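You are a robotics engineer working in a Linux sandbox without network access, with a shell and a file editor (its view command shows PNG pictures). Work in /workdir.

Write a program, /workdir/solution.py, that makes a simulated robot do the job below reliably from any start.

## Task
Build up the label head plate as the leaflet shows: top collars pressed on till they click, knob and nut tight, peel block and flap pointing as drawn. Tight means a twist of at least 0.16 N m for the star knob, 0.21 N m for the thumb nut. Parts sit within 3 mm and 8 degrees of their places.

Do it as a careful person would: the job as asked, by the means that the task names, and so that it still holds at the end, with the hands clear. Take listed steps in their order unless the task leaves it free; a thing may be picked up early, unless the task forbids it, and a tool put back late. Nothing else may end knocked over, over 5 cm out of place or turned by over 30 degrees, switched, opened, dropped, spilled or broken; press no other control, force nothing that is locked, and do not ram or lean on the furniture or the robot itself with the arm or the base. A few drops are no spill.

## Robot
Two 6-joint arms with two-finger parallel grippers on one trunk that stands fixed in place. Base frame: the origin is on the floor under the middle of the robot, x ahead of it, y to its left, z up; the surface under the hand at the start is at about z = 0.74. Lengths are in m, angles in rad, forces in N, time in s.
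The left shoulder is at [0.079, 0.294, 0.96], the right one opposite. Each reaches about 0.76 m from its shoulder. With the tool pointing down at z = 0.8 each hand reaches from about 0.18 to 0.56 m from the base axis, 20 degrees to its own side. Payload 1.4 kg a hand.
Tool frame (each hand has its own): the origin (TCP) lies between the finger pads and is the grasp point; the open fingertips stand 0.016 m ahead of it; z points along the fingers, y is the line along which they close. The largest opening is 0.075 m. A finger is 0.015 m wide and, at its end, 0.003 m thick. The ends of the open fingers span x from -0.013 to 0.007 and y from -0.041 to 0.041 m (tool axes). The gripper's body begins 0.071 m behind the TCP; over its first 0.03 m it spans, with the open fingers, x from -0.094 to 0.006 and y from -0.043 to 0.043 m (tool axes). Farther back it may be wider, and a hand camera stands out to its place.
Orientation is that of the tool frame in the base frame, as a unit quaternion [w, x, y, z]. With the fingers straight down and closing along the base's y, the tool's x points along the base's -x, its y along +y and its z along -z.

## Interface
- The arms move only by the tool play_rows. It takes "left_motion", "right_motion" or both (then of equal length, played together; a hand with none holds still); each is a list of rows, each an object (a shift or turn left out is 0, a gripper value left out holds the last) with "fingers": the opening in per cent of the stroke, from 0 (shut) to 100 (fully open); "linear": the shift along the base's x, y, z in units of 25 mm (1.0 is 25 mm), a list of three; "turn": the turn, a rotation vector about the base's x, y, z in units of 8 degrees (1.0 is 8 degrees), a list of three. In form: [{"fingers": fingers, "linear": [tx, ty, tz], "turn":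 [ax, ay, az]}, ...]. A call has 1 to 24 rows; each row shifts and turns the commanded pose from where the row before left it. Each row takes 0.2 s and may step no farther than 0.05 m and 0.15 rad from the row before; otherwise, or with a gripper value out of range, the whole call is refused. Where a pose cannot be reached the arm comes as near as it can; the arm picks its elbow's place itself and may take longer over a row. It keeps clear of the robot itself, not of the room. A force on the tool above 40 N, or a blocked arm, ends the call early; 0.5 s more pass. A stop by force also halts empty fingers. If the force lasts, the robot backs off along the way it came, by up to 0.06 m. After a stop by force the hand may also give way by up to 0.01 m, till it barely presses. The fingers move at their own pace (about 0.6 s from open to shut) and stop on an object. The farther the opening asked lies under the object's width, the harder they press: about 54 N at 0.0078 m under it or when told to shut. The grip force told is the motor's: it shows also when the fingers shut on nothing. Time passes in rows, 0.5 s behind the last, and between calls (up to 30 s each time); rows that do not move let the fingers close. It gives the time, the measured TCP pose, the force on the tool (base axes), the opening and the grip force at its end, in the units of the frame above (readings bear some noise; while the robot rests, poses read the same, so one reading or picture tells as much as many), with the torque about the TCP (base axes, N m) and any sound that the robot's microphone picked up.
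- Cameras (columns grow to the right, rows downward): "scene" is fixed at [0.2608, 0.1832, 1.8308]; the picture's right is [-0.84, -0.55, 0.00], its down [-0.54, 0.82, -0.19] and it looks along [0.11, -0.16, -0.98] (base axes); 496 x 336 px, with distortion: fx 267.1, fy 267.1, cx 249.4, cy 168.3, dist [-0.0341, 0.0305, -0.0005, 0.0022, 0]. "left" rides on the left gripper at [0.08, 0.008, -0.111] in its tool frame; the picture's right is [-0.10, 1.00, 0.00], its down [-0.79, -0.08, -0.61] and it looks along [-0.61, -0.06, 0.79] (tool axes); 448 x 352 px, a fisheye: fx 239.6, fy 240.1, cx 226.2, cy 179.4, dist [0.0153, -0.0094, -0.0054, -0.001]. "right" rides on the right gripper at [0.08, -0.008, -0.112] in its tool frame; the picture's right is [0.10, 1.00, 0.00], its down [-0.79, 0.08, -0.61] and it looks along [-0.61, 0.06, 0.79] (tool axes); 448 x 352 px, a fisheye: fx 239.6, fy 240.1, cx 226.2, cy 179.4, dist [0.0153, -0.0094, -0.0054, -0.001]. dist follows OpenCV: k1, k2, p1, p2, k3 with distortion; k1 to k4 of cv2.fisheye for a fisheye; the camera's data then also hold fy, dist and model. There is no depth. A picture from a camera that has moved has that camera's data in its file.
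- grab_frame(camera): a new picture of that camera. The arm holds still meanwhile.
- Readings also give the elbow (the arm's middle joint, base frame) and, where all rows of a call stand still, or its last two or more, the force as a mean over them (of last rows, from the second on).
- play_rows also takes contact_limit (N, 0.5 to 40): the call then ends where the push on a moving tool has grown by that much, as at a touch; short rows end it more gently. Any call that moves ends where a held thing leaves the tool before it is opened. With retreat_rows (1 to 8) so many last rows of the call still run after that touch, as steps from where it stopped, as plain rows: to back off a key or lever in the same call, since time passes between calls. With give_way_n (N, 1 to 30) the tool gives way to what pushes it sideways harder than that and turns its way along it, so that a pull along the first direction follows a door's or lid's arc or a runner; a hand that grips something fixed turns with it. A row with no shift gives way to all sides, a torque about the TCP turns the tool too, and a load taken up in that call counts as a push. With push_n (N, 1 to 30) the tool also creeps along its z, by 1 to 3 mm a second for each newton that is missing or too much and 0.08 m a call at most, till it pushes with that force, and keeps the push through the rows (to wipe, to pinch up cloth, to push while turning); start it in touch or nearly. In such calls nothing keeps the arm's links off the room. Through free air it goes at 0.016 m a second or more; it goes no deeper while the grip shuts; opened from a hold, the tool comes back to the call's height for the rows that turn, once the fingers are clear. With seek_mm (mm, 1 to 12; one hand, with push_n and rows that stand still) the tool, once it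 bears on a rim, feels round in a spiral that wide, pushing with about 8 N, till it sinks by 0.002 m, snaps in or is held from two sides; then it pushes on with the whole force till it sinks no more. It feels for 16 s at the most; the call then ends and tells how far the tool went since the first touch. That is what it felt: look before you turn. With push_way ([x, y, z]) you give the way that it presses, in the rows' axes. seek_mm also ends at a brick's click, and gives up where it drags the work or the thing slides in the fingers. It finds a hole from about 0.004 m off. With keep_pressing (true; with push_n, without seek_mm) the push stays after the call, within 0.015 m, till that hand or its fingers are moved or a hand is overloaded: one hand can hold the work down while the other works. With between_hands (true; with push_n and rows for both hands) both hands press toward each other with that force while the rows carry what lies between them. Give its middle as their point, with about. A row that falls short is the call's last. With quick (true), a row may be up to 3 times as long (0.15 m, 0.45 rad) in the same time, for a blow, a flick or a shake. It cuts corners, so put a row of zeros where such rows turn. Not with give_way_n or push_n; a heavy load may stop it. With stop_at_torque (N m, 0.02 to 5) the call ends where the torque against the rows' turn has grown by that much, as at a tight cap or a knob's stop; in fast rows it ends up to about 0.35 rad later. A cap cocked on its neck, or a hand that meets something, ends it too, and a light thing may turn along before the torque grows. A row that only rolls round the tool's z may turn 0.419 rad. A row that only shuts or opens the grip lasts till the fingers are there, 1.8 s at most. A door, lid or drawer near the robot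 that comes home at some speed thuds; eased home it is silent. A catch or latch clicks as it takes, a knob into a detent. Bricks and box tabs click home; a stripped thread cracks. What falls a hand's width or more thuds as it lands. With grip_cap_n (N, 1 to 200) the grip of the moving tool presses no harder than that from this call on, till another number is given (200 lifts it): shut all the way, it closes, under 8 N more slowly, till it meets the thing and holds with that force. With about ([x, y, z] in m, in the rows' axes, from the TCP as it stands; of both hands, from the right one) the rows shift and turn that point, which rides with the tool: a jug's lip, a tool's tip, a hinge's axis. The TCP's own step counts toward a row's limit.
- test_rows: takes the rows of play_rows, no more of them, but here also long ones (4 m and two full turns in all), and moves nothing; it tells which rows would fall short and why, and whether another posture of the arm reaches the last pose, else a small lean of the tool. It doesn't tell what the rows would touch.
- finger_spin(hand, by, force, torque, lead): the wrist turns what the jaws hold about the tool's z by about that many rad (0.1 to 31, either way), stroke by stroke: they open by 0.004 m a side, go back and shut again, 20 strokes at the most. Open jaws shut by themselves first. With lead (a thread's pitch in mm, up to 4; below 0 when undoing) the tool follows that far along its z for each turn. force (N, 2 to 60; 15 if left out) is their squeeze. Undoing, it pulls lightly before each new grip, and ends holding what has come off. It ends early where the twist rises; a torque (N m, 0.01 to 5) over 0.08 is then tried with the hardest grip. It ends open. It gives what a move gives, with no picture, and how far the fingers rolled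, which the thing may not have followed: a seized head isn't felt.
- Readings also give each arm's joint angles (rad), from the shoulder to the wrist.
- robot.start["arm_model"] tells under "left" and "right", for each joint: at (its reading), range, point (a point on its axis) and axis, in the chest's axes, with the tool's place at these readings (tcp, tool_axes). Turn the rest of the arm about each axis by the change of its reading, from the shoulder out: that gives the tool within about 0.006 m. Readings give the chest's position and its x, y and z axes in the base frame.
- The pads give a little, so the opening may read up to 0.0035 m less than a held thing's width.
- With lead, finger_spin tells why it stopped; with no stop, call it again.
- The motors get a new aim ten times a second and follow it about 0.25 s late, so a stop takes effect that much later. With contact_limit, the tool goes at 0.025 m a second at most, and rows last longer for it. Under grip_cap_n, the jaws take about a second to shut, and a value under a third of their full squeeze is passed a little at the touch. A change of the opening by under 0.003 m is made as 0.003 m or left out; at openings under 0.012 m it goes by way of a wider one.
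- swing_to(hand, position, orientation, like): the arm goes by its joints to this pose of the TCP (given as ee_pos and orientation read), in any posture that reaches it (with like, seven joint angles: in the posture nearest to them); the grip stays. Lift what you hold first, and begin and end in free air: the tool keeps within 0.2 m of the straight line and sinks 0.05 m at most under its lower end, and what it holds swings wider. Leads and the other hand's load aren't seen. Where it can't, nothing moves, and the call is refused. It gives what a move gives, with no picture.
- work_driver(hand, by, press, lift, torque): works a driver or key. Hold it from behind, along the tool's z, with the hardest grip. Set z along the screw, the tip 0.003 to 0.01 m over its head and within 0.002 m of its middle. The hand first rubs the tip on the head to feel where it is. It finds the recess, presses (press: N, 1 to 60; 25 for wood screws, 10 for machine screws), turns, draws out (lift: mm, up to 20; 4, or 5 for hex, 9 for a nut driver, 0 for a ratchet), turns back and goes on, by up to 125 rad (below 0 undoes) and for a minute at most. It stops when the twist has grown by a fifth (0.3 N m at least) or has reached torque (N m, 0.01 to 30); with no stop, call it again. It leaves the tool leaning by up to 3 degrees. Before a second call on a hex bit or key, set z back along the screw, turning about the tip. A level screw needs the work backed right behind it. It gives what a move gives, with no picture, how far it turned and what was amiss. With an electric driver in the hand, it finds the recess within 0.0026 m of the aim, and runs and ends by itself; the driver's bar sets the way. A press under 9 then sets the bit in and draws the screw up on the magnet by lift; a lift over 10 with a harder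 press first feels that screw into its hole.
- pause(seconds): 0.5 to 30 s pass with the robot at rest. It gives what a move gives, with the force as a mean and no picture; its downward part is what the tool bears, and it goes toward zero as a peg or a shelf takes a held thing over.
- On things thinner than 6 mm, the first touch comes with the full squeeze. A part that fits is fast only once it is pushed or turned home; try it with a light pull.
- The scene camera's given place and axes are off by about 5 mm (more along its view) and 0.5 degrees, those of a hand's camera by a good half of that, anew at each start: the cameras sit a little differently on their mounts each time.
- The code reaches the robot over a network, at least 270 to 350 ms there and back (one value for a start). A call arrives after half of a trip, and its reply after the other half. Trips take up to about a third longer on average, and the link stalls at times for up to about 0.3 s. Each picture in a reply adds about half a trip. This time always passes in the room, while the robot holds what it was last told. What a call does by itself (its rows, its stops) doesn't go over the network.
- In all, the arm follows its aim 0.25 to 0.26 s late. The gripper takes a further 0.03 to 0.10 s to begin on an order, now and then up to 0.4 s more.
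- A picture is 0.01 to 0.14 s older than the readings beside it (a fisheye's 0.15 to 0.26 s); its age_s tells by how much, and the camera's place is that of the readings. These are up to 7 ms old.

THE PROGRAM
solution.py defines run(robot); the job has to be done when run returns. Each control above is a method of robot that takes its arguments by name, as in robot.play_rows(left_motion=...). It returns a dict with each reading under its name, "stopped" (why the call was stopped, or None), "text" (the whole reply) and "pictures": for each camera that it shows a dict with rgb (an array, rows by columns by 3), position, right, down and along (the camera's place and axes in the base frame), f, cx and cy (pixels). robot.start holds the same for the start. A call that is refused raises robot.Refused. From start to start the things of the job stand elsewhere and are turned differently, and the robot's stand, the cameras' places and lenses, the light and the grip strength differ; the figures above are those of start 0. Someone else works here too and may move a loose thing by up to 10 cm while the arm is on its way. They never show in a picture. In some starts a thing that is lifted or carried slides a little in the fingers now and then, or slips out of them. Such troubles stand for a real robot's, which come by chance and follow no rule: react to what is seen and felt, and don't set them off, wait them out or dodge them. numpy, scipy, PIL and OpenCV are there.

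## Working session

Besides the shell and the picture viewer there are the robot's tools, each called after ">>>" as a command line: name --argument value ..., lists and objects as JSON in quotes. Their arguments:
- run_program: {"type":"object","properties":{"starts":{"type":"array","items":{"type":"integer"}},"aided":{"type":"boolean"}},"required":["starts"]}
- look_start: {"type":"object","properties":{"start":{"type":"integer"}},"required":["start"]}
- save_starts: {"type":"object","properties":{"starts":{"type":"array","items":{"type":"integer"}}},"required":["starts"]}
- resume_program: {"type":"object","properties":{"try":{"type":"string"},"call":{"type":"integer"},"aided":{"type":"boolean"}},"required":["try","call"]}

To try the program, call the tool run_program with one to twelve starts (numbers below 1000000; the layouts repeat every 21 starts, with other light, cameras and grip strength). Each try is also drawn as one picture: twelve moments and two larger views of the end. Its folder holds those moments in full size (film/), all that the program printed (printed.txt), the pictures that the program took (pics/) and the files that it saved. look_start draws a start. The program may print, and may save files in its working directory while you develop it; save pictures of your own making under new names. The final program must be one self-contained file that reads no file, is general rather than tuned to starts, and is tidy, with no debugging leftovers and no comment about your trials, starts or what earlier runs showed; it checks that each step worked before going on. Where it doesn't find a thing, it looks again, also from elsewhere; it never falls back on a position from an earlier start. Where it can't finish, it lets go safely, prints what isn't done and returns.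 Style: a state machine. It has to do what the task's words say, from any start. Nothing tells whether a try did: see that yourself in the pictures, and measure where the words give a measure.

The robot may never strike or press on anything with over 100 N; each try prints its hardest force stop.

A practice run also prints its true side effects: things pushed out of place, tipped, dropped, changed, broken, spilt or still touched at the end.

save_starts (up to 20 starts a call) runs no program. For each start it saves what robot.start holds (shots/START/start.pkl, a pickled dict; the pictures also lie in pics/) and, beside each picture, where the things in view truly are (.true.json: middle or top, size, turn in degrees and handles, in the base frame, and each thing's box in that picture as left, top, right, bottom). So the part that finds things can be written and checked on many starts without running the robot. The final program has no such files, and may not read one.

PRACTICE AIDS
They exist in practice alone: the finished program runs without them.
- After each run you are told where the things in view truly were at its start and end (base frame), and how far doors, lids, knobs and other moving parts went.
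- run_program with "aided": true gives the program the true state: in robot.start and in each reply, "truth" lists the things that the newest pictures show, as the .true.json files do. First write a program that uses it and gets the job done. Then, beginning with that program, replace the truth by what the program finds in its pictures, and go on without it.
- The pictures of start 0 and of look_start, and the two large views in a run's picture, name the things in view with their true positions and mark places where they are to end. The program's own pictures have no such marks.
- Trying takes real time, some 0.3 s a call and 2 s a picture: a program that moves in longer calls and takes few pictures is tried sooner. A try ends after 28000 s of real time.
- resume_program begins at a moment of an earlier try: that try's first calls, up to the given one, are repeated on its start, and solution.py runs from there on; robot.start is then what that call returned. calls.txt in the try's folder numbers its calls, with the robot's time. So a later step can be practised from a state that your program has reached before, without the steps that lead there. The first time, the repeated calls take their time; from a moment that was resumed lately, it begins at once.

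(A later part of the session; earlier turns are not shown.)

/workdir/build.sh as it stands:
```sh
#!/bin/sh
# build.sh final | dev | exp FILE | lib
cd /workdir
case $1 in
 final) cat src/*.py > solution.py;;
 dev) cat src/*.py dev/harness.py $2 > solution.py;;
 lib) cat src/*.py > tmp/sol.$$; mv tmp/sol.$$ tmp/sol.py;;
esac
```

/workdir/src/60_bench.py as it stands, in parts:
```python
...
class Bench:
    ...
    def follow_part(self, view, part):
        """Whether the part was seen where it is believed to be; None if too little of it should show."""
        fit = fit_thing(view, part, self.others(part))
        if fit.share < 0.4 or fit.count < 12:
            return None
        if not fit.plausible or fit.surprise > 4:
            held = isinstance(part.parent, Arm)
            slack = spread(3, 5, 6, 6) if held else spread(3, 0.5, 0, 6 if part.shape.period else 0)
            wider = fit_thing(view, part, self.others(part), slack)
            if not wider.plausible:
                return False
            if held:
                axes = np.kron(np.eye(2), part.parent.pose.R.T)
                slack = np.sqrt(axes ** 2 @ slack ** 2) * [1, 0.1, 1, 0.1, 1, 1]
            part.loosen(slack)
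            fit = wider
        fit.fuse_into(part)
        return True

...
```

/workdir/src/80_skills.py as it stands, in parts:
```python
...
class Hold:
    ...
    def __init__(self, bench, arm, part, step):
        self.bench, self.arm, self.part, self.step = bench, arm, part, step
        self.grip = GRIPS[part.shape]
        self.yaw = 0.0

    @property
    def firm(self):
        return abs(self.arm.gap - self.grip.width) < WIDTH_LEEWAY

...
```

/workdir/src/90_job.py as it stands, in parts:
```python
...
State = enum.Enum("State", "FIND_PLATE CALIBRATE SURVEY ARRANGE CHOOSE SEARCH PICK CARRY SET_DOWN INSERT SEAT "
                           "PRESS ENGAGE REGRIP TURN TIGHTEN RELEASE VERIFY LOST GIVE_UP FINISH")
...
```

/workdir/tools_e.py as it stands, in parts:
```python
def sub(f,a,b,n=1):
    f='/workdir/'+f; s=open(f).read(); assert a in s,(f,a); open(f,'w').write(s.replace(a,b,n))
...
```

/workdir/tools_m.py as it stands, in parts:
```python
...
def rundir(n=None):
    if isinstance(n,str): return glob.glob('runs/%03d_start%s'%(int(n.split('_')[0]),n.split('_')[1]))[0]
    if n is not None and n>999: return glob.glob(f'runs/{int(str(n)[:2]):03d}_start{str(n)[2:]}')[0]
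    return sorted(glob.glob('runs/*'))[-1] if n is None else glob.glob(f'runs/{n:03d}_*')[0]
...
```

```bash
cd /workdir && cat src/90*.py dev/harness.py dev/lib.py
```

```text
# ----------------------------------------------------------------------------------------------
# The job as a state machine: each state has a method of its name that returns the next state
# ----------------------------------------------------------------------------------------------

State = enum.Enum("State", "FIND_PLATE CALIBRATE SURVEY ARRANGE CHOOSE SEARCH PICK CARRY SET_DOWN INSERT SEAT "
                           "PRESS ENGAGE REGRIP TURN TIGHTEN RELEASE VERIFY LOST GIVE_UP FINISH")

VISITS_PER_STEP = {State.SEARCH: 4, State.SET_DOWN: 4, State.INSERT: 12, State.ENGAGE: 8, State.PRESS: 5,
                   State.REGRIP: 45, State.TURN: 45, State.TIGHTEN: 30, State.CHOOSE: 16, State.CARRY: 16}
MOST_PULLS = 7
SWEEP = [(30, 0.48), (55, 0.5), (45, 0.3), (0, 0.27), (5, 0.48), (-25, 0.48), (-45, 0.33)]
PLATE_VIEWS = [(0.32, 0, 0), (0.27, 55, 0), (0.27, -55, 0), (0.25, 0, 20), (0.26, 0, -10)]


class Job:
    def __init__(self, robot):
        self.robot = robot
        self.bench = Bench(robot)
        self.steps = list(LEAFLET)
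        self.visits = collections.Counter()
        self.surveyed = False
        self.pulls = 0
        self.arranged_at = None
        self.last_seen = None
        self.grasp = self.hold = None
        self.shunned = []
        self.thread_height = 0.0

    @property
    def step(self):
        return self.steps[0]

    def run(self, state=State.FIND_PLATE):
        while state is not State.FINISH:
            self.visits[state] += 1
            if state is not State.GIVE_UP and self.visits[state] > VISITS_PER_STEP.get(state, 12):
                state = State.GIVE_UP
            try:
                state = getattr(self, state.name.lower())()
            except self.robot.Refused as refusal:
                print("refused:", refusal)
                state = State.FINISH if state is State.GIVE_UP else State.GIVE_UP
        self.finish()

    def sweep(self):
        """Pictures of the table from place to place, with the points that they aim at."""
        for arm in self.bench.arms:
            for angle, radius in SWEEP:
                point = arm.base + radius * direction(arm.inward * angle * DEG) + UP * TABLE
                view = self.bench.look_at(arm, point)
                if view:
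                    yield view, point

    def find_plate(self):
        bench, plate = self.bench, self.bench.plate
        arms = sorted(bench.arms, key=lambda arm: arm.radius(plate.pose.p)) if plate.found else []
        views = itertools.chain((bench.look_at(arm, plate.pose.p) for arm in ([self.hold.arm] if self.hold else arms)),
                                (view for view, _ in self.sweep()))
        if not any(view and view.seen[plate] for view in views):
            return State.FIND_PLATE if self.visits[State.FIND_PLATE] < 2 else State.GIVE_UP
        if self.hold:
            return State.CARRY
        return State.ARRANGE if self.surveyed else State.CALIBRATE

    def calibrate(self):
        """Looks at the plate from many sides, which tells how each arm's readings are off."""
        bench = self.bench
        for arm in sorted(bench.arms, key=lambda arm: arm.parked):
            views = [bench.look_at(arm, bench.plate.pose.p, distance, roll * DEG, tilt * DEG)
                     for distance, roll, tilt in PLATE_VIEWS]
            for view in views:
                if view and view.seen[bench.plate]:
                    bench.map.add(view)
        return State.CHOOSE if self.surveyed else State.SURVEY

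    def survey(self):
        for view, point in self.sweep():
            self.bench.take_stock(view, point, 0.2)
        self.surveyed = True
        return State.ARRANGE

    def arrange(self):
        """Slides the plate to where the hands reach all of its posts."""
        pull = self.pulls < MOST_PULLS and best_pull(self.bench, self.steps, self.pulls >= MOST_PULLS - 2)
        if pull:
            self.pulls += 1
            drag_plate(self.bench, *pull)
            return State.FIND_PLATE
        moved, self.pulls, self.arranged_at = self.pulls, 0, self.bench.plate.pose
        return State.CALIBRATE if moved else State.CHOOSE

    def choose(self):
        """Picks the part and the grasp for the next step; failing that, one for moving the part nearer."""
        bench, parts = self.bench, self.bench.loose(self.step.shape)
        if np.abs(bench.plate.pose.apply(PLATE.corners) - self.arranged_at.apply(PLATE.corners)).max() > 25 * MM:
            return State.ARRANGE
        options = [best_grasp(bench, part, part.pose, self.step, self.shunned) for part in parts]
        options += [(100 + cost, grasp) for part in parts for cost, grasp in grasps(bench, part, part.pose)[:1]]
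        self.grasp = min(options, key=lambda option: option[0], default=(0, None))[1]
        return State.PICK if self.grasp else State.SEARCH

    def search(self):
        """Looks for the next step's part where it was last seen, then all over the table."""
        bench, known = self.bench, len(self.bench.loose(self.step.shape))
        near = [] if self.last_seen is None else [
            (arm, self.last_seen, roll) for arm in sorted(bench.arms, key=lambda arm: arm.radius(self.last_seen))[:1]
            for roll in (0, 50 * DEG, -50 * DEG)]
        for view, point in itertools.chain(((bench.look_at(arm, point, 0.26, roll), point) for arm, point, roll in near),
                                           self.sweep()):
            if view:
                bench.take_stock(view, point, 0.2)
            if len(bench.loose(self.step.shape)) > known:
                break
        return State.CHOOSE

    def pick(self):
        bench, grasp, arm = self.bench, self.grasp, self.grasp.arm
        expected = grasp.part.pose
        self.last_seen = expected.apply(grasp.grip.point * [1, 1, 0])
        bench.use(arm)
        arm.travel(grasp.tool.raised(APPROACH), grasp.opening)
        bench.take_stock(bench.observe(arm), self.last_seen, 0.13)
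        found = [part for part in bench.loose(self.step.shape) if np.linalg.norm(part.pose.p - expected.p) < 12 * MM
                 and (grasp.grip.headings is None or abs(wrap(part.pose.yaw - expected.yaw)) < 15 * DEG)]
        if not found:
            return State.CHOOSE
        part = grasp.part = found[0]
        hold = Hold(bench, arm, part, self.step)
        for above in (22 * MM, 0.0):
            arm.slide(grasp.tool.raised(above), 0.012)
            if bench.observe(arm, part).seen[part] is False:
                break
        else:
            if np.linalg.norm(arm.pose.p - grasp.tool.p) > 2 * MM:
                arm.slide(grasp.tool)
            if hold.close():
                self.hold = hold
                arm.slide(arm.pose.raised(APPROACH), 0.015)
                bench.observe(arm, part)
                return State.CARRY if hold.firm else State.LOST
            arm.set_gap(grasp.opening)
            self.shunned.append(grasp.heading)
        arm.slide(arm.pose.raised(APPROACH), 0.015)
        return State.CHOOSE

    def carry(self):
        hold, arm, step = self.hold, self.hold.arm, self.step
        cost, yaw = best_placing(self.bench, arm, hold.part, hold.part.variable.value, step)
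        if yaw is None:
            return State.SET_DOWN
        hold.yaw = yaw
        if step.twist:
            hold.yaw += min(hold.free_turn(1), 50 * DEG)
        arm.travel(hold.tool(hover_height(step)))
        if not hold.firm:
            return State.LOST
        return State.INSERT if hold.look() else State.FIND_PLATE

    def set_down(self):
        """Leaves the part on the table, where it can be taken in a better way."""
        hold, arm, part = self.hold, self.hold.arm, self.hold.part
        pose = resting_pose(self.bench, arm, part, self.step) or self.grasp.origin
        arm.travel(hold.tool_for(pose).raised(APPROACH))
        if not hold.firm:
            return State.LOST
        self.bench.observe(arm, part)
        arm.slide(hold.tool_for(pose).raised(-3 * MM), 0.008, heed=0.0)
        hold.open()
        part.put(Pose.level([*part.pose.p[:2], pose.p[2]], part.pose.yaw), spread(3, 0.4, 0.1, 3))
        self.hold = None
        arm.slide(arm.pose.raised(APPROACH), 0.015)
        return State.CHOOSE

    def insert(self):
        """Threads the part onto each post that it meets; each new attempt feels about more widely."""
        hold, step = self.hold, self.step
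        attempt = self.visits[State.INSERT] - 1
        for top in step.entries:
            if hold.height < top - ENTERED:
                continue
            hold.hover(top)
            if not hold.firm:
                return State.LOST
            hold.wriggle(top + 3 * MM, top - 8 * MM, (1.2 + 0.6 * (attempt % 4)) * MM,
                         5.0 if step.clicks else min(4.0, 1.5 * attempt))
            if hold.height > top - ENTERED and step.rest < top - ENTERED:
                hold.touches(top - 0.5 * MM)
                return State.INSERT if hold.firm else State.LOST
        return State.SEAT

    def seat(self):
        """Slides the part down its post."""
        hold, step = self.hold, self.step
        if hold.height > step.rest + 3 * MM:
            hold.arm.slide(hold.tool(step.rest - 4 * MM), 0.004, heed=0.0)
        for push in (4.0, 9.0):
            if hold.height > step.rest + 2.5 * MM:
                hold.wriggle(step.rest, step.rest - 4 * MM, 1.5 * MM, push)
                hold.look()
        if not hold.firm:
            return State.LOST
        if hold.height > step.rest + 4 * MM:
            hold.arm.slide(hold.tool(hover_height(step)), 0.008)
            return State.INSERT if hold.look() else State.FIND_PLATE
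        return State.ENGAGE if step.twist else State.PRESS if step.clicks else State.RELEASE

    def press(self):
        hold = self.hold
        if hold.press():
            return State.RELEASE
        if not hold.firm:
            return State.LOST
        if self.visits[State.PRESS] > 1 and hold.resists_pull():
            return State.RELEASE
        hold.look()
        return State.PRESS

    def engage(self):
        """Starts the thread, and tries it with a light pull before the fingers let go."""
        hold, step = self.hold, self.step
        went = hold.screw(step.rest - 4 * MM, hold.free_turn(-1))
        if hold.resists_pull():
            self.thread_height = step.rest - went / math.tau * THREAD_PITCH
            return State.REGRIP
        if not hold.firm:
            return State.LOST
        hold.arm.slide(hold.tool(hover_height(step)), 0.008)
        return State.CARRY

    def regrip(self):
        """Lets go, turns back, and takes the threaded part from straight above."""
        bench, hold, step = self.bench, self.hold, self.step
        arm, part = hold.arm, hold.part
        hold.open()
        axis = bench.plate.pose @ step.on_plate(self.thread_height, hold.yaw)
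        point = axis.apply(hold.grip.point)
        part.put(grip_at(point, arm.azimuth(point)).inverse() @ axis, np.zeros(6), arm)
        hold.yaw += hold.free_turn(1)
        goal, held = hold.tool(self.thread_height), part.variable.value
        part.put(step.on_plate(self.thread_height, hold.yaw), np.zeros(6), bench.plate)
        turn = swing_of(arm, goal) - swing_of(arm, arm.target)
        start, rest = arm.target, (arm.target.turned(point, turn)).twist_to(goal)
        way = eased(lambda share: start.turned(point, turn * share).nudged(rest * share))
        arm.follow(way + way[-1:] * 3, heed=0.3)
        bench.observe(arm, bench.plate)
        part.put(held, np.zeros(6), arm)
        if np.linalg.norm(hold.tool(self.thread_height).p - arm.pose.p) > 2.5 * MM:
            arm.slide(hold.tool(self.thread_height), heed=0.3)
        arm.set_gap(0.0)
        return State.TURN if hold.firm else State.LOST

    def turn(self):
        hold = self.hold
        room = hold.free_turn(-1)
        went = hold.screw(self.thread_height, room)
        self.thread_height = max(self.step.seat, self.thread_height - went / math.tau * THREAD_PITCH)
        return State.TIGHTEN if went < room - 10 * DEG or abs(hold.arm.moment[2]) > SEATED_TWIST else State.REGRIP

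    def tighten(self):
        """Ends the turning once the part is near its seat and takes well over the twist that is asked."""
        twist = self.hold.tighten()
        if twist > self.step.twist + 0.15 and self.thread_height < self.step.seat + 2.5 * MM:
            return State.RELEASE
        return State.REGRIP

    def release(self):
        hold, step = self.hold, self.step
        hold.open()
        hold.part.put(step.on_plate(step.seat, hold.yaw), np.zeros(6), self.bench.plate)
        self.hold = None
        hold.arm.slide(hold.arm.pose.raised(hover_height(step) - step.seat + 15 * MM), 0.015)
        return State.VERIFY

    def verify(self):
        """Looks whether the part sits at its place, if need be from several sides."""
        bench, step, arm, part = self.bench, self.step, self.grasp.arm, self.grasp.part
        place = bench.plate.pose.apply(step.place + UP * step.seat)
        views = itertools.chain([bench.observe(arm, bench.plate)], (bench.look_at(arm, place, 0.22, roll * DEG, 15 * DEG)
                                                      for roll in (45, -45, 0)))
        if any(view and bench.sits(view, part, step) for view in views):
            self.steps.pop(0)
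            self.visits.clear()
            self.shunned, self.last_seen = [], None
            return State.CHOOSE if self.steps else State.FINISH
        part.found, part.parent, self.last_seen = False, None, place
        return State.SEARCH

    def lost(self):
        """The part has left the fingers."""
        arm, part = self.hold.arm, self.hold.part
        self.last_seen = arm.pose.p * [1, 1, 0] + UP * TABLE
        part.found, part.parent, self.hold = False, None, None
        arm.travel(arm.pose.raised(max(0.0, TRAVEL_HEIGHT - arm.pose.p[2])), GRIPS[part.shape].width + RELEASE_ROOM)
        return State.SEARCH

    def give_up(self):
        """Leaves a held part on its thread, or else on the table."""
        hold = self.hold
        if hold and hold.firm and not (hold.height < self.step.entries[0] - MM and self.visits[State.SEAT]):
            self.set_down()
        elif hold:
            hold.open()
        return State.FINISH

    def finish(self):
        for arm in self.bench.arms:
            arm.park()
        if self.steps:
            print("not done:", ", ".join(step.shape.name for step in self.steps))


def run(robot):
    Job(robot).run()


# ---- dev harness
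import pickle, io, time, traceback, zlib, base64
np.set_printoptions(precision=1, suppress=True, linewidth=170)
FITS = []; SNAPS = {}; LINES = []
U = np.array([1e3, 1e3, 1e3, 57.3, 57.3, 57.3])
SHN = {'label head plate': PLATE, 'wipe-down flap': FLAP, **{s.name: s for s in GRIPS}}
class Rec:
    def __init__(s, robot):
        s.r = robot; s.log = [('start', {}, robot.start)]; s.start = robot.start; s.Refused = robot.Refused; s.truth = robot.start.get('truth'); s.t = 0; s.base = 0
    def __getattr__(s, n):
        f = getattr(s.r, n)
        def g(**k):
            r = f(**k); s.log.append((n, k, r)); s.t = r.get('t', s.t)
            if n == 'grab_frame': s.truth = r.get('truth')
            if r.get('stopped') and 'stop_at_torque' not in k: say('  STOPPED', r['stopped'][:150])
            if r.get('heard'): say('  heard', r['heard'])
            return r
        return g
    def save(s):
        pickle.dump(s.log, open('log.pkl', 'wb')); pickle.dump(FITS, open('fits.pkl', 'wb')); pickle.dump(SNAPS, open('snaps.pkl', 'wb'))
        open('trace.txt', 'w').write('\n'.join(LINES) + '\n')
REC = None
def say(*a):
    LINES.append('%4d %4.0f ' % (REC.base + len(REC.log) - 1, REC.t) + ' '.join(str(x) for x in a))
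def true_pose(t):
    sh = SHN[t['name']]; y = t['yaw'] * DEG; c = np.array(t['centre'], float)
    c[2] = PLATE_TOP if sh is PLATE else c[2] - sh.height / 2
    return Pose.level(c - direction(y) * {FLAP: .0193, PEEL_BLOCK: .0353}.get(sh, 0), y)
def err(th):
    c = [(true_pose(t), t) for t in (REC.truth or []) if SHN.get(t['name']) is th.shape]
    if not c: return ''
    p, t = min(c, key=lambda x: np.linalg.norm(x[0].p - th.pose.p))
    return 'err%s yaw%.1f lean%.0f/%s' % ((th.pose.p - p.p) * 1e3, wrap(th.pose.yaw - p.yaw, th.shape.period or 1e-9) / DEG, th.pose.lean / DEG, t.get('tilt'))
_fit = Fit.__init__; LASTFIT = {}
def _fit2(self, view, shape, *a, **k):
    _fit(self, view, shape, *a, **k); LASTFIT.setdefault(shape, []).append(self)
Fit.__init__ = _fit2
def keep(f):
    if f.count >= 12 and hasattr(f, 'edges'): FITS.append((REC.base + len(REC.log) - 1, f.shape.name, f.view.project(f.pose.apply(f.points)), f.edges, f.strong, f.quality))
def fs(sh):
    F = LASTFIT.get(sh, [])[:2]
    for f in F[-1:]: keep(f)
    return '/'.join('n%d%s q%.2f s%.1f' % (f.count, '(%d)' % f.expected if f.expected > f.count + 3 else '', f.quality, f.surprise) + (' c%.1f' % f.colour_miss if sh is not PLATE and f.count >= 12 else '') for f in F)
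def wrapm(cls, name, after):
    f = getattr(cls, name)
    def g(self, *a, **k):
        r = f(self, *a, **k); after(self, r, *a, **k); return r
    setattr(cls, name, g)
def _obs(b, v, arm, *things):
    say('  see', arm.side[0], ' | '.join('%s %s %s %s' % (t.shape.name[:5], str(s)[0], fs(t.shape), err(t)) for t, s in v.seen.items())); LASTFIT.clear()
wrapm(Bench, 'observe', _obs); FUSED = [0]
wrapm(Fit, 'fuse_into', lambda f, r, th: FUSED.__setitem__(0, th.variable.value.p[2]))
def _stock(b, r, v, c, rad):
    say('  stock', ' '.join(p.shape.name[:2] + p.shape.name[-2:] for p in b.loose()))
    if REC.truth:
        for p in b.loose():
            c = [np.linalg.norm((true_pose(t).p - p.pose.p)[:2]) for t in REC.truth if SHN.get(t['name']) is p.shape]
            if c and .03 < min(c) and np.linalg.norm((p.pose.p - v.camera.p)[:2]) < .2: say('    odd', p.shape.name, p.pose.p * 1e3, err(p))
    LASTFIT.clear()
wrapm(Bench, 'take_stock', _stock)
def _sits(b, r, v, part, step):
    f = LASTFIT[part.shape][-1]; LASTFIT[part.shape] = [f]
    say('  sits', r, fs(part.shape), 'share %.2f' % f.share, 'z%.1f' % (FUSED[0] * 1e3 - step.seat * 1e3), err(part)); LASTFIT.clear()
wrapm(Bench, 'sits', _sits)
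def rel(h):
    q = h.bench.plate.pose.inverse() @ h.part.pose
    return 'at%s lean%.1f yaw%.1f gap%.1f' % ((q.p - h.step.place) * 1e3, q.lean / DEG, wrap(q.yaw - h.yaw) / DEG, h.arm.gap * 1e3)
def frc(h):
    r = [x[2] for x in REC.log if x[0] != 'grab_frame'][-1]; return 'F%s M%.2f' % (np.array(r[h.arm.side + '_ft_force']), h.arm.moment[2])
for n in 'hover wriggle press screw resists_pull tighten touches'.split():
    wrapm(Hold, n, lambda h, r, *a, n=n, **k: say(' ', n, '' if r is None else round(float(r), 2), rel(h), frc(h)))
wrapm(Hold, 'close', lambda h, r: say('  close', r, 'gap%.1f' % (h.arm.gap * 1e3), h.part.variable.value.apply(h.grip.point) * 1e3 if r else ''))
_drag = drag_plate
def drag_plate(b, arm, h, sh):
    p = b.plate.pose; _drag(b, arm, h, sh); say('  drag', arm.side, h * 1e3, sh * 1e3, p.p * 1e3, round(p.yaw / DEG), '->', b.plate.pose.p * 1e3, round(b.plate.pose.yaw / DEG))
SHARED = [PLATE, *GRIPS, *GRIPS.values(), *LEAFLET, *State]
class Pk(pickle.Pickler):
    def persistent_id(s, o):
        if o is REC: return 'robot'
        if type(o).__name__ in ('Shape', 'Grip', 'Step', 'State'): return next(i for i, x in enumerate(SHARED) if x is o)
    def reducer_override(s, o):
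        if isinstance(o, type) and globals().get(o.__name__) is o: return eval, ('__import__("builtins")._G["%s"]' % o.__name__,)
        if type(o).__name__ == 'TableMap': return type(o), (), {'bare': o.bare}
        return NotImplemented
class Un(pickle.Unpickler):
    def persistent_load(s, i): return REC if i == 'robot' else SHARED[i]
import builtins; builtins._G = globals()
def snap(job, state):
    f = io.BytesIO(); Pk(f).dump((job, state)); return zlib.compress(f.getvalue())
def unsnap(b): return Un(io.BytesIO(zlib.decompress(b))).load()
DEPTH = [0]
def wrap_state(st):
    name = st.name.lower(); f = getattr(Job, name)
    def g(job):
        if st.name not in ('TURN', 'REGRIP') or job.visits[st] % 4 == 1:
            try: SNAPS[(REC.base + len(REC.log) - 1, st.name)] = snap(job, st)
            except Exception as e: say('snap failed', repr(e))
        x = ''
        if st is State.PICK: x = '%s tilt%.0f swing%.0f %s' % (job.grasp.arm.side, job.grasp.tilt / DEG, swing_of(job.grasp.arm, job.grasp.tool) / DEG, job.grasp.part.pose.p * 1e3)
        say(st.name, job.step.shape.name if job.steps else '', job.visits[st], x); t = time.process_time()
        if st.name in ('LOST', 'GIVE_UP', 'SEARCH', 'SET_DOWN'): print(LINES[-1])
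        r = f(job)
        if time.process_time() - t > 8: say('  cpu %.0f' % (time.process_time() - t))
        if job.steps and len(job.steps) <= STOP_AT: return State.FINISH
        return r
    setattr(Job, name, g)
for st in State: wrap_state(st)
STOP_AT = 0; RESUME = None
def main(r):
    if RESUME:
        r.base, b = RESUME; job, st = unsnap(base64.b64decode(b)); job.visits[st] -= 1; job.run(st)
    else: Job(r).run()
def run(robot):
    global REC
    REC = Rec(robot); t = time.time()
    try: main(REC)
    except Exception: say(traceback.format_exc()); print('CRASH', LINES[-1][-200:])
    finally: REC.save(); print('calls', len(REC.log), 'pics', sum(x[0] == 'grab_frame' for x in REC.log), 't', REC.t, 'real %.0f' % (time.time() - t))
import sys, os, pickle, glob, time, subprocess
sys.path[:0]=['/workdir']
import tools_m as M
exec(subprocess.check_output('cat /workdir/src/*.py'+('' if os.environ.get('BARE') else ' /workdir/dev/harness.py'),shell=True).decode())
np.set_printoptions(precision=2, suppress=True, linewidth=170)
class Fake:
    Refused=type('Refused',(Exception,),{})
    def __init__(s,start): s.start=start
SH={'label head plate':PLATE,'wipe-down flap':FLAP,**{s.name:s for s in GRIPS}}
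def tpose(t):
    sh=SH[t['name']]; y=t['yaw']*DEG; c=np.array(t['centre'],float); c[2]=PLATE_TOP if sh is PLATE else t['foot_top_z'][0]
    c-=direction(y)*{FLAP:.0193,PEEL_BLOCK:.0353}.get(sh,0)
    return Pose.level(c,y)
def setview(arm,rep):
    pic=rep['pictures'][arm.side]; arm._take_reading(camera_pose(pic)@arm.nominal_mount.inverse()); return View(arm,pic)
def overlay(rgb,items,z=3,box=None):
    im=M.up(M.gam(rgb,0.7),z).copy()
    for px,ed,st in items:
        for p,e,s in zip(px,ed,st):
            cv2.circle(im,tuple(((p+.5)*z*16-8).astype(int)),12,(255,0,0),-1,shift=4)
            if s: cv2.circle(im,tuple(((e+.5)*z*16-8).astype(int)),10,(0,255,0),-1,shift=4)
    if box is not None: x,y,w=[int(v*z) for v in box]; im=np.pad(im,((w,w),(w,w),(0,0)))[y:y+2*w,x:x+2*w]
    return im
def fitpx(f): return f.view.project(f.pose.apply(f.points)),f.edges,f.strong
def snaps(run): return pickle.load(open(M.rundir(run)+'/snaps.pkl','rb'))
def jobat(run,state=None,call=None,k=0):
    global REC
    REC=Rec(Fake(M.load(0))); S=snaps(run)
    key=[x for x in S if state in (None,x[1]) and call in (None,x[0])][k]
    return unsnap(S[key])[0]
def mapim(b,extra=()):
    m=b.map; im=np.zeros(TableMap.CELLS+(3,),np.uint8); im[m.bare]=(0,90,0)
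    im=cv2.resize(np.ascontiguousarray(im[::-1,::-1][:,30:310]),None,fx=2,fy=2,interpolation=cv2.INTER_NEAREST)
    px=lambda P:np.int32(np.c_[(.7-P[:,1])*400,(.85-P[:,0])*400])
    for pose,col in [(b.plate.pose,(255,0,0)),*extra]:
        cv2.polylines(im,[px(pose.apply(PLATE.prisms[0].top))],True,col,1)
        for p in px(pose.apply(at_height(np.array(POSTS)*MM,0))): cv2.circle(im,tuple(p),2,col,-1)
    for p in b.loose(): cv2.circle(im,tuple(px(p.pose.p[None])[0]),3,(255,255,255),-1)
    return im
```

```bash
cd /workdir && ls runs/ && ls runs/026* && cat dev/ov.py && cat tools_m.py | head -60 && D=$(python -c "import tools_m as M; print(M.rundir('26_1'))") && grep -n -A40 "PICK clip" $D/trace.txt | head -70 | cut -c1-220
```

```text
002_start1
003_start3
004_start3
005_start3
006_start3
007_start2
008_start2
008_start6
009_start2
010_start2
011_start0
012_start0
013_start0
014_start0
015_start0
016_start0
017_start12
018_start12
019_start12
020_start12
021_start12
022_start33
022_start54
023_start105
023_start106
023_start107
023_start108
023_start109
023_start110
023_start111
023_start112
023_start113
023_start114
023_start115
023_start116
024_start3
025_start0
025_start3
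025_start4
025_start7
026_start0
026_start1
026_start3
026_start4
026_start7
026_start8
runs/026_start0:
calls.txt
film
film.png
fits.pkl
log.pkl
pics
printed.txt
snaps.pkl
solution.py
trace.txt

runs/026_start1:
calls.txt
film
film.png
fits.pkl
log.pkl
pics
printed.txt
snaps.pkl
solution.py
trace.txt

runs/026_start3:
calls.txt
film
film.png
fits.pkl
log.pkl
pics
printed.txt
snaps.pkl
solution.py
trace.txt

runs/026_start4:
calls.txt
film
film.png
fits.pkl
log.pkl
pics
printed.txt
snaps.pkl
solution.py
trace.txt

runs/026_start7:
calls.txt
film
film.png
fits.pkl
log.pkl
pics
printed.txt
snaps.pkl
solution.py
trace.txt

runs/026_start8:
calls.txt
film
film.png
fits.pkl
log.pkl
pics
printed.txt
snaps.pkl
solution.py
trace.txt
# ov.py RUN CALL... : pictures with the last fits drawn in
exec(open('dev/lib.py').read())
run=sys.argv[1]; L=M.log(run); F=pickle.load(open(M.rundir(run)+'/fits.pkl','rb')); base=min(k[0] for k in snaps(run)); ims=[]
for c in sys.argv[2:]:
    c,*box=map(int,c.split(',')); i=c-base
    while L[i][0]!='grab_frame': i-=1
    rgb=list(L[i][2]['pictures'].values())[0]['rgb']
    z=1.4 if not box else 300/box[2]
    ims.append(M.lab(overlay(rgb,[f[2:5] for f in F if f[0]==c],z,box or None),c))
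M.mont(ims,2 if len(ims)<5 else 3,'tmp/a.png')
import pickle, numpy as np, cv2, json
def load(s): return pickle.load(open(f'shots/{s}/start.pkl','rb'))
def mont(ims, cols, path):
    h=max(i.shape[0] for i in ims); w=max(i.shape[1] for i in ims)
    rows=(len(ims)+cols-1)//cols
    M=np.zeros((rows*h,cols*w,3),np.uint8)
    for k,i in enumerate(ims):
        r,c=divmod(k,cols); M[r*h:r*h+i.shape[0],c*w:c*w+i.shape[1]]=i
    cv2.imwrite(path,M[:,:,::-1])
def truth(s):
    th={}
    for c in ['scene','left','right']:
        for t in json.load(open(f'shots/{s}/pics/000_{c}.true.json'))['things']:
            th[(t['name'],tuple(t['centre']))]=t
    return list(th.values())
def ray(p,uv):
    uv=np.array(uv,float).reshape(-1,1,2)
    K=np.array([[p['f'],0,p['cx']],[0,p.get('fy',p['f']),p['cy']],[0,0,1]])
    if p.get('model')=='fisheye': n=cv2.fisheye.undistortPoints(uv,K,np.array(p['dist'],float)).reshape(-1,2)
    else: n=cv2.undistortPoints(uv,K,np.array(p.get('dist',np.zeros(5)),float)).reshape(-1,2)
    return n[:,:1]*np.array(p['right'])+n[:,1:]*np.array(p['down'])+np.array(p['along'])
def onz(p,uv,z):
    d=ray(p,uv); o=np.array(p['position']); return o+d*((z-o[2])/d[:,2:3])
def proj(p,P):
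    P=np.asarray(P,float); sh=P.shape[:-1]
    d=P.reshape(-1,3)-np.array(p['position'])
    x,y,z=d@np.array(p['right']),d@np.array(p['down']),d@np.array(p['along'])
    k=p['dist']
    if p['model']=='fisheye':
        r=np.hypot(x,y)+1e-12; t=np.arctan2(r,z); t2=t*t
        s=t*(1+t2*(k[0]+t2*(k[1]+t2*(k[2]+t2*k[3]))))/r
        u,v=x*s,y*s
    else:
        a,b=x/z,y/z; r2=a*a+b*b; s=1+r2*(k[0]+r2*(k[1]+r2*k[4]))
        u=a*s+2*k[2]*a*b+k[3]*(r2+2*a*a); v=b*s+k[2]*(r2+2*b*b)+2*k[3]*a*b
    return np.stack([u*p['f']+p['cx'],v*p['fy']+p['cy']],-1).reshape(sh+(2,))
def rect(p,o,ex,ey,w,h,res):
    X,Y=np.meshgrid((np.arange(int(w/res))+.5)*res-w/2,(np.arange(int(h/res))+.5)*res-h/2)
    uv=proj(p,np.array(o)+X[...,None]*np.array(ex)+Y[...,None]*np.array(ey)).astype(np.float32)
    return cv2.remap(p['rgb'],uv[...,0],uv[...,1],cv2.INTER_CUBIC)
def gain(im,q=99):
    return np.clip(im*(245/np.percentile(im,q)),0,255).astype(np.uint8)
import glob
def rundir(n=None):
    if isinstance(n,str): return glob.glob('runs/%03d_start%s'%(int(n.split('_')[0]),n.split('_')[1]))[0]
    if n is not None and n>999: return glob.glob(f'runs/{int(str(n)[:2]):03d}_start{str(n)[2:]}')[0]
    return sorted(glob.glob('runs/*'))[-1] if n is None else glob.glob(f'runs/{n:03d}_*')[0]
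def log(n=None): return pickle.load(open(rundir(n)+'/log.pkl','rb'))
def pics(n=None): return [list(x[2]['pictures'].values())[0] for x in log(n) if x[0]=='grab_frame']
def up(im,f): return cv2.resize(im,None,fx=f,fy=f,interpolation=cv2.INTER_CUBIC)
def gam(im,g=0.6): return (255*(im/255.)**g).astype(np.uint8)
def lab(im,s):
    im=np.ascontiguousarray(im); cv2.putText(im,str(s),(3,15),0,0.55,(255,255,0),1); return im
200: 311  694 PICK clip-on collar 1 left tilt0 swing-0 [505.5 326.2 744. ]
201- 313  701   see l plate T n35 q0.97 s0.5 err[-7.5 -2.9  0.2] yaw0.2 lean0/0
202- 313  701   stock clar clar clar drer clsc stob peck thut flap
203- 315  706   see l plate N n23 q0.96 s0.4 err[-7.5 -2.8  0.2] yaw0.2 lean0/0 | clip- T n124 q0.57 s1.5 c0.1 err[-8.  -1.9  0.5] yaw-0.0 lean0/0
204- 317  709   see l plate N n14 q0.93 s0.1 err[-7.5 -2.8  0.2] yaw0.2 lean0/0 | clip- T n122 q0.66 s0.8 c0.1 err[-8.  -1.8  0.5] yaw-0.0 lean0/0
205- 319  713   close True gap20.3 [ 0.1 -0.   9.2]
206- 321  716   see l plate N n30 q1.00 s0.5 err[-7.5 -2.8  0.2] yaw0.2 lean0/0 | clip- T n76 q0.51 s1.0 c0.0 err[-7.7 -2.8  1.2] yaw0.0 lean1/1
207- 321  716 CARRY clip-on collar 1 
208- 323  721   see l plate T n87(129) q1.00 s1.8 err[-7.5 -2.9  0.2] yaw0.2 lean0/0 | clip- T n77 q0.52 s0.9 c0.1 err[-7.4 -3.9  0.5] yaw0.0 lean0/0
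209- 323  721 INSERT clip-on collar 1 
210- 325  724   see l plate T n83(121) q1.00 s0.4 err[-7.5 -2.9  0.2] yaw0.2 lean0/0 | clip- T n77 q0.52 s0.7 c0.1 err[-7.9 -3.8  0.1] yaw0.0 lean0/0
211- 327  728   see l plate T n82(119) q1.00 s1.2 err[-7.5 -2.9  0.2] yaw0.2 lean0/0 | clip- T n76 q0.46 s0.4 c0.1/n84 q0.62 s1.8 c0.1 err[-7.8 -3.1  4.1] yaw0.0 lean9/0
212- 327  728   hover  at[-1.1 -0.2 62.7] lean9.4 yaw-3.5 gap20.3 F[0.1 0.9 0.9] M0.00
213- 329  737   wriggle  at[ 0.8  0.2 49.3] lean0.4 yaw-0.4 gap20.3 F[1.5 0.5 6.6] M-0.01
214- 329  737 SEAT clip-on collar 1 
215- 331  744   wriggle  at[ 0.8  0.3 48.8] lean0.1 yaw-0.5 gap20.3 F[ 2.9 -1.2  8.2] M0.02
216- 332  744   see l plate T n88(109) q1.00 s1.8 err[-7.5 -2.9  0.1] yaw0.2 lean0/0 | clip- T n82 q0.55 s0.4 c0.1 err[-8.9 -2.5  3.5] yaw-0.0 lean0/9
217- 334  752   wriggle  at[ 0.3 -0.1 48.2] lean0.4 yaw-0.4 gap20.3 F[-2.8  1.2 13.6] M0.00
218- 335  752   see l plate T n87(108) q1.00 s2.2 err[-7.5 -2.9  0.1] yaw0.2 lean0/0 | clip- T n83 q0.58 s0.2 c0.1 err[-9.  -2.3  2.5] yaw-0.0 lean0/9
219- 337  756   see l plate T n87(114) q0.47 s2.0/n88(111) q1.00 s4.3 err[-8.5 -1.5  0.1] yaw-0.1 lean0/0 | clip- T n81 q0.62 s0.4 c0.1 err[-9.7 -1.1  4.1] yaw0.0 lean1/8
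220- 337  756 INSERT clip-on collar 2 
221- 339  759   see l plate T n100(123) q1.00 s1.8 err[-8.4 -1.7  0.2] yaw-0.1 lean0/0 | clip- T n82 q0.66 s0.5 c0.1 err[-9.1 -2.2  3.5] yaw0.0 lean0/8
222- 341  762   see l plate T n100(117) q1.00 s2.3 err[-8.3 -1.7  0.2] yaw-0.1 lean0/0 | clip- T n81 q0.67 s0.4 c0.1 err[-9.4 -1.   3.8] yaw-0.0 lean0/9
223- 341  762   hover  at[-0.1 -1.3 62.4] lean0.3 yaw-0.4 gap20.3 F[ 0.7 -0.7  0.2] M0.00
224- 343  771   wriggle  at[-0.1  1.2 48.8] lean0.3 yaw-0.1 gap20.3 F[ 2.6 -1.8  6.3] M-0.01
225- 343  771 SEAT clip-on collar 2 
226- 345  778   wriggle  at[ 0.2  1.  48. ] lean0.5 yaw-0.1 gap20.3 F[ 2.6 -2.2  7.3] M-0.01
227- 346  778   see l plate T n84(103) q0.99 s2.2 err[-8.  -1.8  0.1] yaw-0.1 lean0/0 | clip- T n81 q0.60 s0.2 c0.1 err[-9.2 -1.5  2.5] yaw0.0 lean0/8
228- 348  786   wriggle  at[ 0.2 -0.  47.6] lean0.1 yaw-0.2 gap20.3 F[ 1.1 -1.4 12.8] M-0.01
229- 349  786   see l plate T n85(102) q0.99 s2.3 err[-7.9 -1.8  0.1] yaw-0.1 lean0/0 | clip- T n82 q0.56 s0.1 c0.1 err[-9.  -1.4  2.8] yaw-0.0 lean0/8
230- 351  790   see l plate T n98(121) q0.97 s3.2 err[-8.7 -1.9  0.1] yaw0.9 lean0/0 | clip- T n81 q0.57 s0.5 c0.1 err[-10.3  -1.    4. ] yaw0.0 lean1/9
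231- 351  790 INSERT clip-on collar 3 
232- 354  794   see l plate T n95(117) q0.96 s2.7 err[-8.5 -1.9  0.1] yaw0.9 lean0/0 | clip- T n82 q0.62 s0.3 c0.1 err[-9.7 -0.8  3.6] yaw0.0 lean0/8
233- 356  798   see l plate T n90(110) q0.98 s1.8 err[-8.5 -1.9  0.1] yaw0.9 lean0/0 | clip- T n82 q0.60 s0.3 c0.1 err[-10.   -0.1   3.9] yaw-0.0 lean0/8
234- 356  798   hover  at[-0.5 -0.9 58.5] lean0.2 yaw-0.1 gap20.3 F[ 1.5 -1.2  0.5] M-0.01
235- 358  806   wriggle  at[ 1.4  2.2 47.8] lean0.6 yaw0.1 gap20.3 F[ 3.  -1.6  5.7] M-0.04
236- 358  806 SEAT clip-on collar 3 
237- 360  814   wriggle  at[ 1.1  2.5 47.3] lean0.8 yaw0.1 gap20.3 F[ 3.3 -2.4  8.3] M0.00
238- 361  814   see l plate T n81(99) q0.99 s2.9 err[-8.1 -2.1  0.1] yaw0.8 lean0/0 | clip- T n82 q0.60 s0.1 c0.1 err[-9.3 -1.4  3.1] yaw-0.0 lean1/7
239- 363  821   wriggle  at[ 0.9  0.7 47.3] lean0.6 yaw0.2 gap20.3 F[ 0.8 -0.3 13.7] M0.05
240- 365  821   see l plate T n82(98) q0.99 s2.7 err[-8.  -2.1  0.1] yaw0.8 lean0/0 | clip- T n82 q0.61 s0.1 c0.1 err[-9.1 -1.5  2.5] yaw0.0 lean1/7
```

```bash
cd /workdir && python dev/ov.py 26_1 317,226,215,60 323,226,215,60 325,226,215,60 339,226,215,60
```

```text
(no output)
```

View /workdir/tmp/a.png

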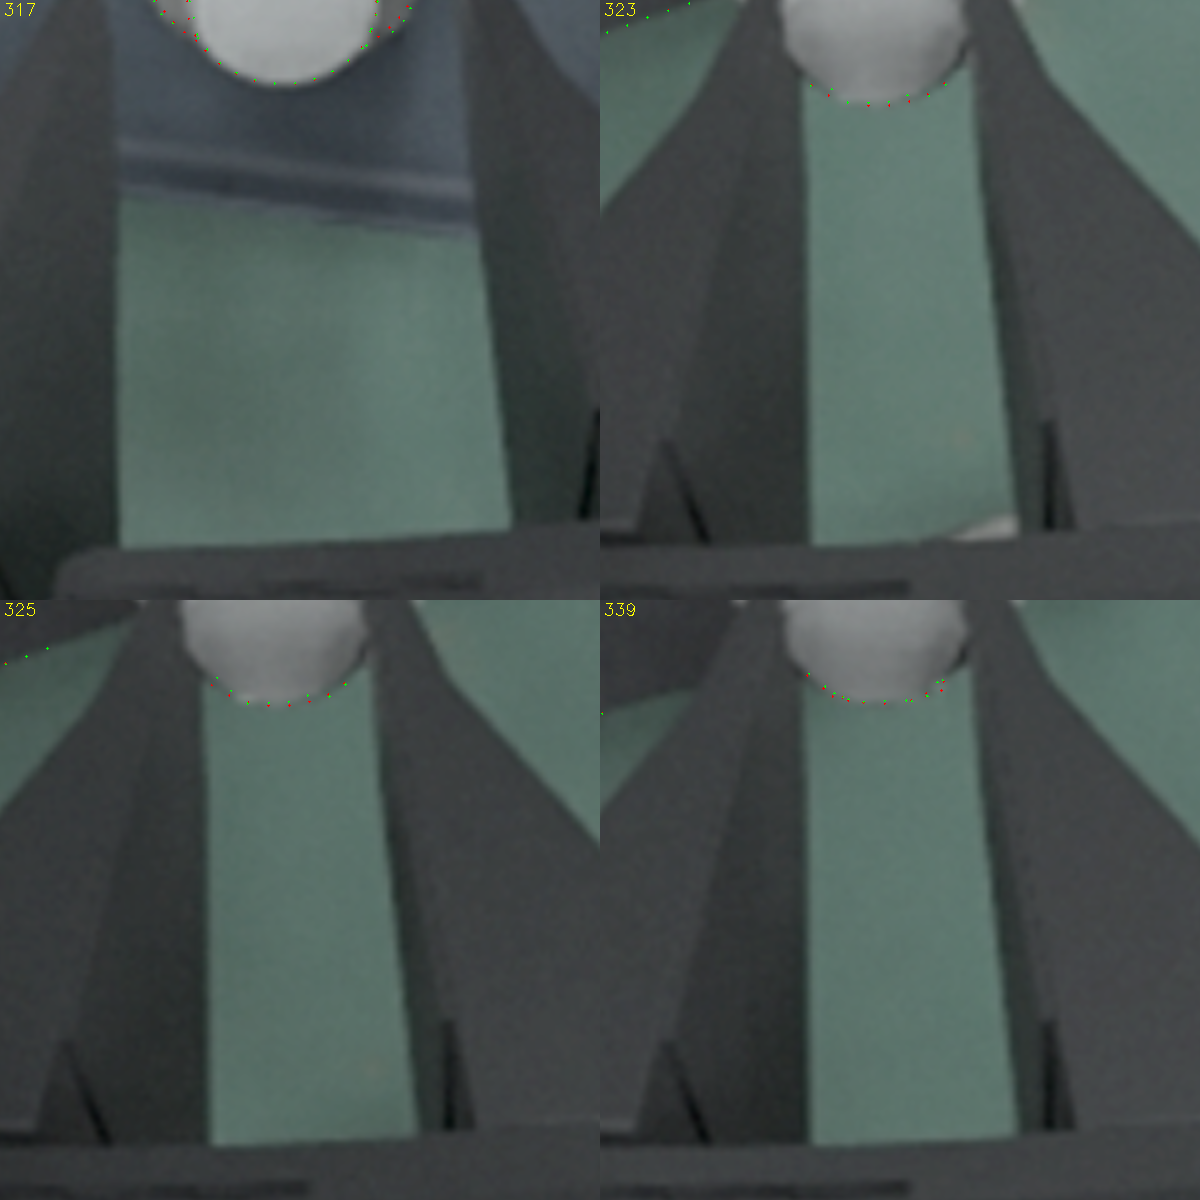

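```bash
cd /workdir && sed -i 's/z=1.4 if not box else 300\/box\[2\]/z=1.4 if not box else 220\/box[2]/' dev/ov.py && sed -i 's/,12,(255,0,0)/,24,(255,0,0)/; s/,10,(0,255,0)/,18,(0,255,0)/' dev/lib.py && python dev/ov.py 26_1 317,226,135,48 323,226,135,48 325,226,135,48 339,226,135,48
```

```text
(no output)
```

View /workdir/tmp/a.png

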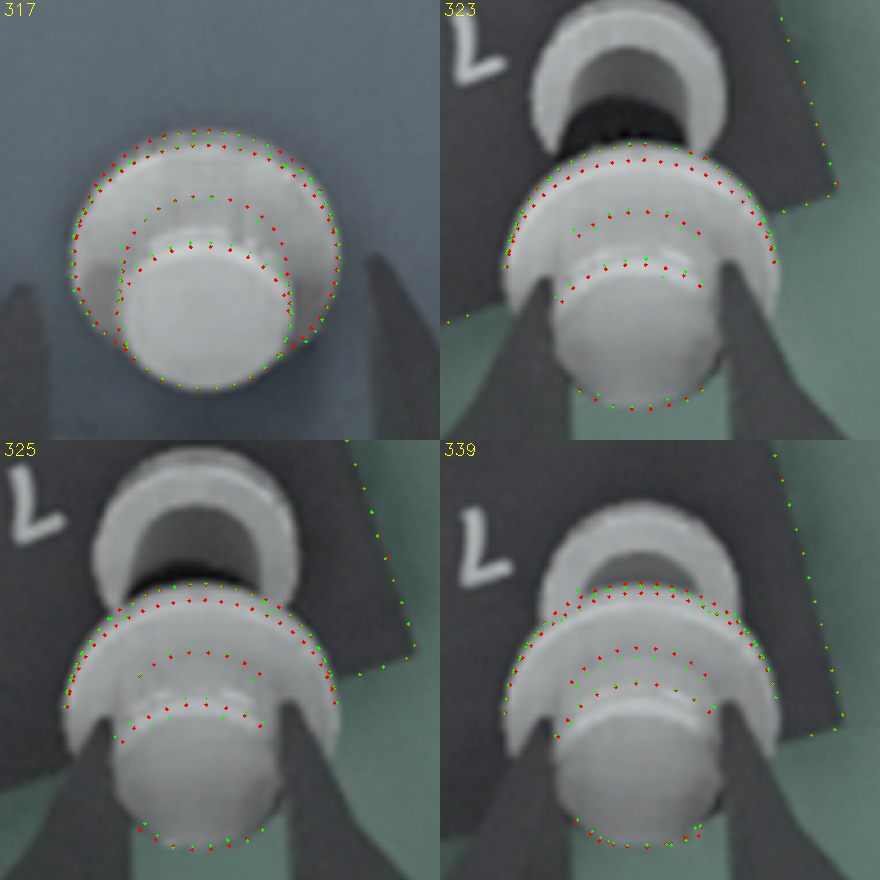

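```bash
cd /workdir && cat tools_e.py && cat dev/e_*.py | head -20; ls dev; python - <<'E'
from tools_e import *
sub('src/60_bench.py','''            if not wider.plausible:
                return False
            if held:''','''            if held and wider.quality < fit.quality + 0.2:
                return None
            if not wider.plausible:
                return False
            if held:''')
sub('src/80_skills.py','''        self.yaw = 0.0

    @property
    def firm''','''        self.yaw = 0.0
        self.attempts = 0

    @property
    def firm''')
sub('src/90_job.py','''        attempt = self.visits[State.INSERT] - 1
''','''        attempt = hold.attempts
        if attempt == ATTEMPTS_PER_HOLD:
            return State.SET_DOWN
        hold.attempts += 1
''')
sub('src/90_job.py','MOST_PULLS = 7','ATTEMPTS_PER_HOLD = 4\nMOST_PULLS = 7')
sub('src/90_job.py','State.INSERT: 12,','State.INSERT: 20, State.SEAT: 20,')
sub('src/90_job.py','(attempt % 4)','attempt')
E
echo "STOP_AT = 0" > dev/e_all.py; ./build.sh dev dev/e_all.py; python -c "import solution"
```

```text
def sub(f,a,b,n=1):
    f='/workdir/'+f; s=open(f).read(); assert a in s,(f,a); open(f,'w').write(s.replace(a,b,n))
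def between(f,a,b,new):
    """replace from the start of a up to (not including) b"""
    f='/workdir/'+f; s=open(f).read(); i=s.index(a); j=len(s) if b is None else s.index(b,i+len(a)); open(f,'w').write(s[:i]+new+s[j:])
def main(r):
    B=Belief(); arms={s:Arm(r,s,B) for s in('left','right')}
    C={0:(.523,.032),3:(.388,-.161),5:(.52,-.035),1:(.549,.026)}
    c=[t['centre'] for t in r.start['truth'] if 'plate' in t['name']][0]
    rng=np.random.default_rng(1)
    def park(a):
        sg=1 if a.side=='left' else -1
        a.travel(Pose.tool(a.chain.base*[1,1,0]+direction(sg*65*DEG)*0.28+UP*0.96,sg*65*DEG),0.96)
    park(arms['left'])
    for side in('right','left'):
        a=arms[side]; n=0
        pic=r.start['pictures'][side]; v=View(a,pic)
        for it in range(5000):
            p=np.array([c[0]+rng.uniform(-.3,.1),c[1]+rng.uniform(-.3,.3),rng.uniform(.86,.98)])
            az=bearing(p-a.chain.base)
            g=Pose.tool(p,az+rng.uniform(-1.6,1.6),rng.uniform(-20,25)*DEG)
            if not a.reaches(g) or p[0]<.25 or abs(az)>1.1 or np.linalg.norm((p-a.chain.base)[:2])<.25: continue
            q=v.project((g@a.mount.value).local(np.array([c[0],c[1],.755])))
            if not(40<q[1]<130 and 90<q[0]<360): continue
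            rep=a.travel(g,0.88); a.look(); n+=1
base.py
batch.py
batch2.py
bias.py
cal1.py
cal2.py
cal3.py
e_cal.py
e_survey.py
e_t.py
e_x.py
fing.py
harness.py
lib.py
ov.py
parts1.py
parts2.py
pf.py
posts.py
posts2.py
replay.py
shapecal.py
t_ekf.py
t_parts.py
t_plan.py
t_plate.py
x_common.py
```

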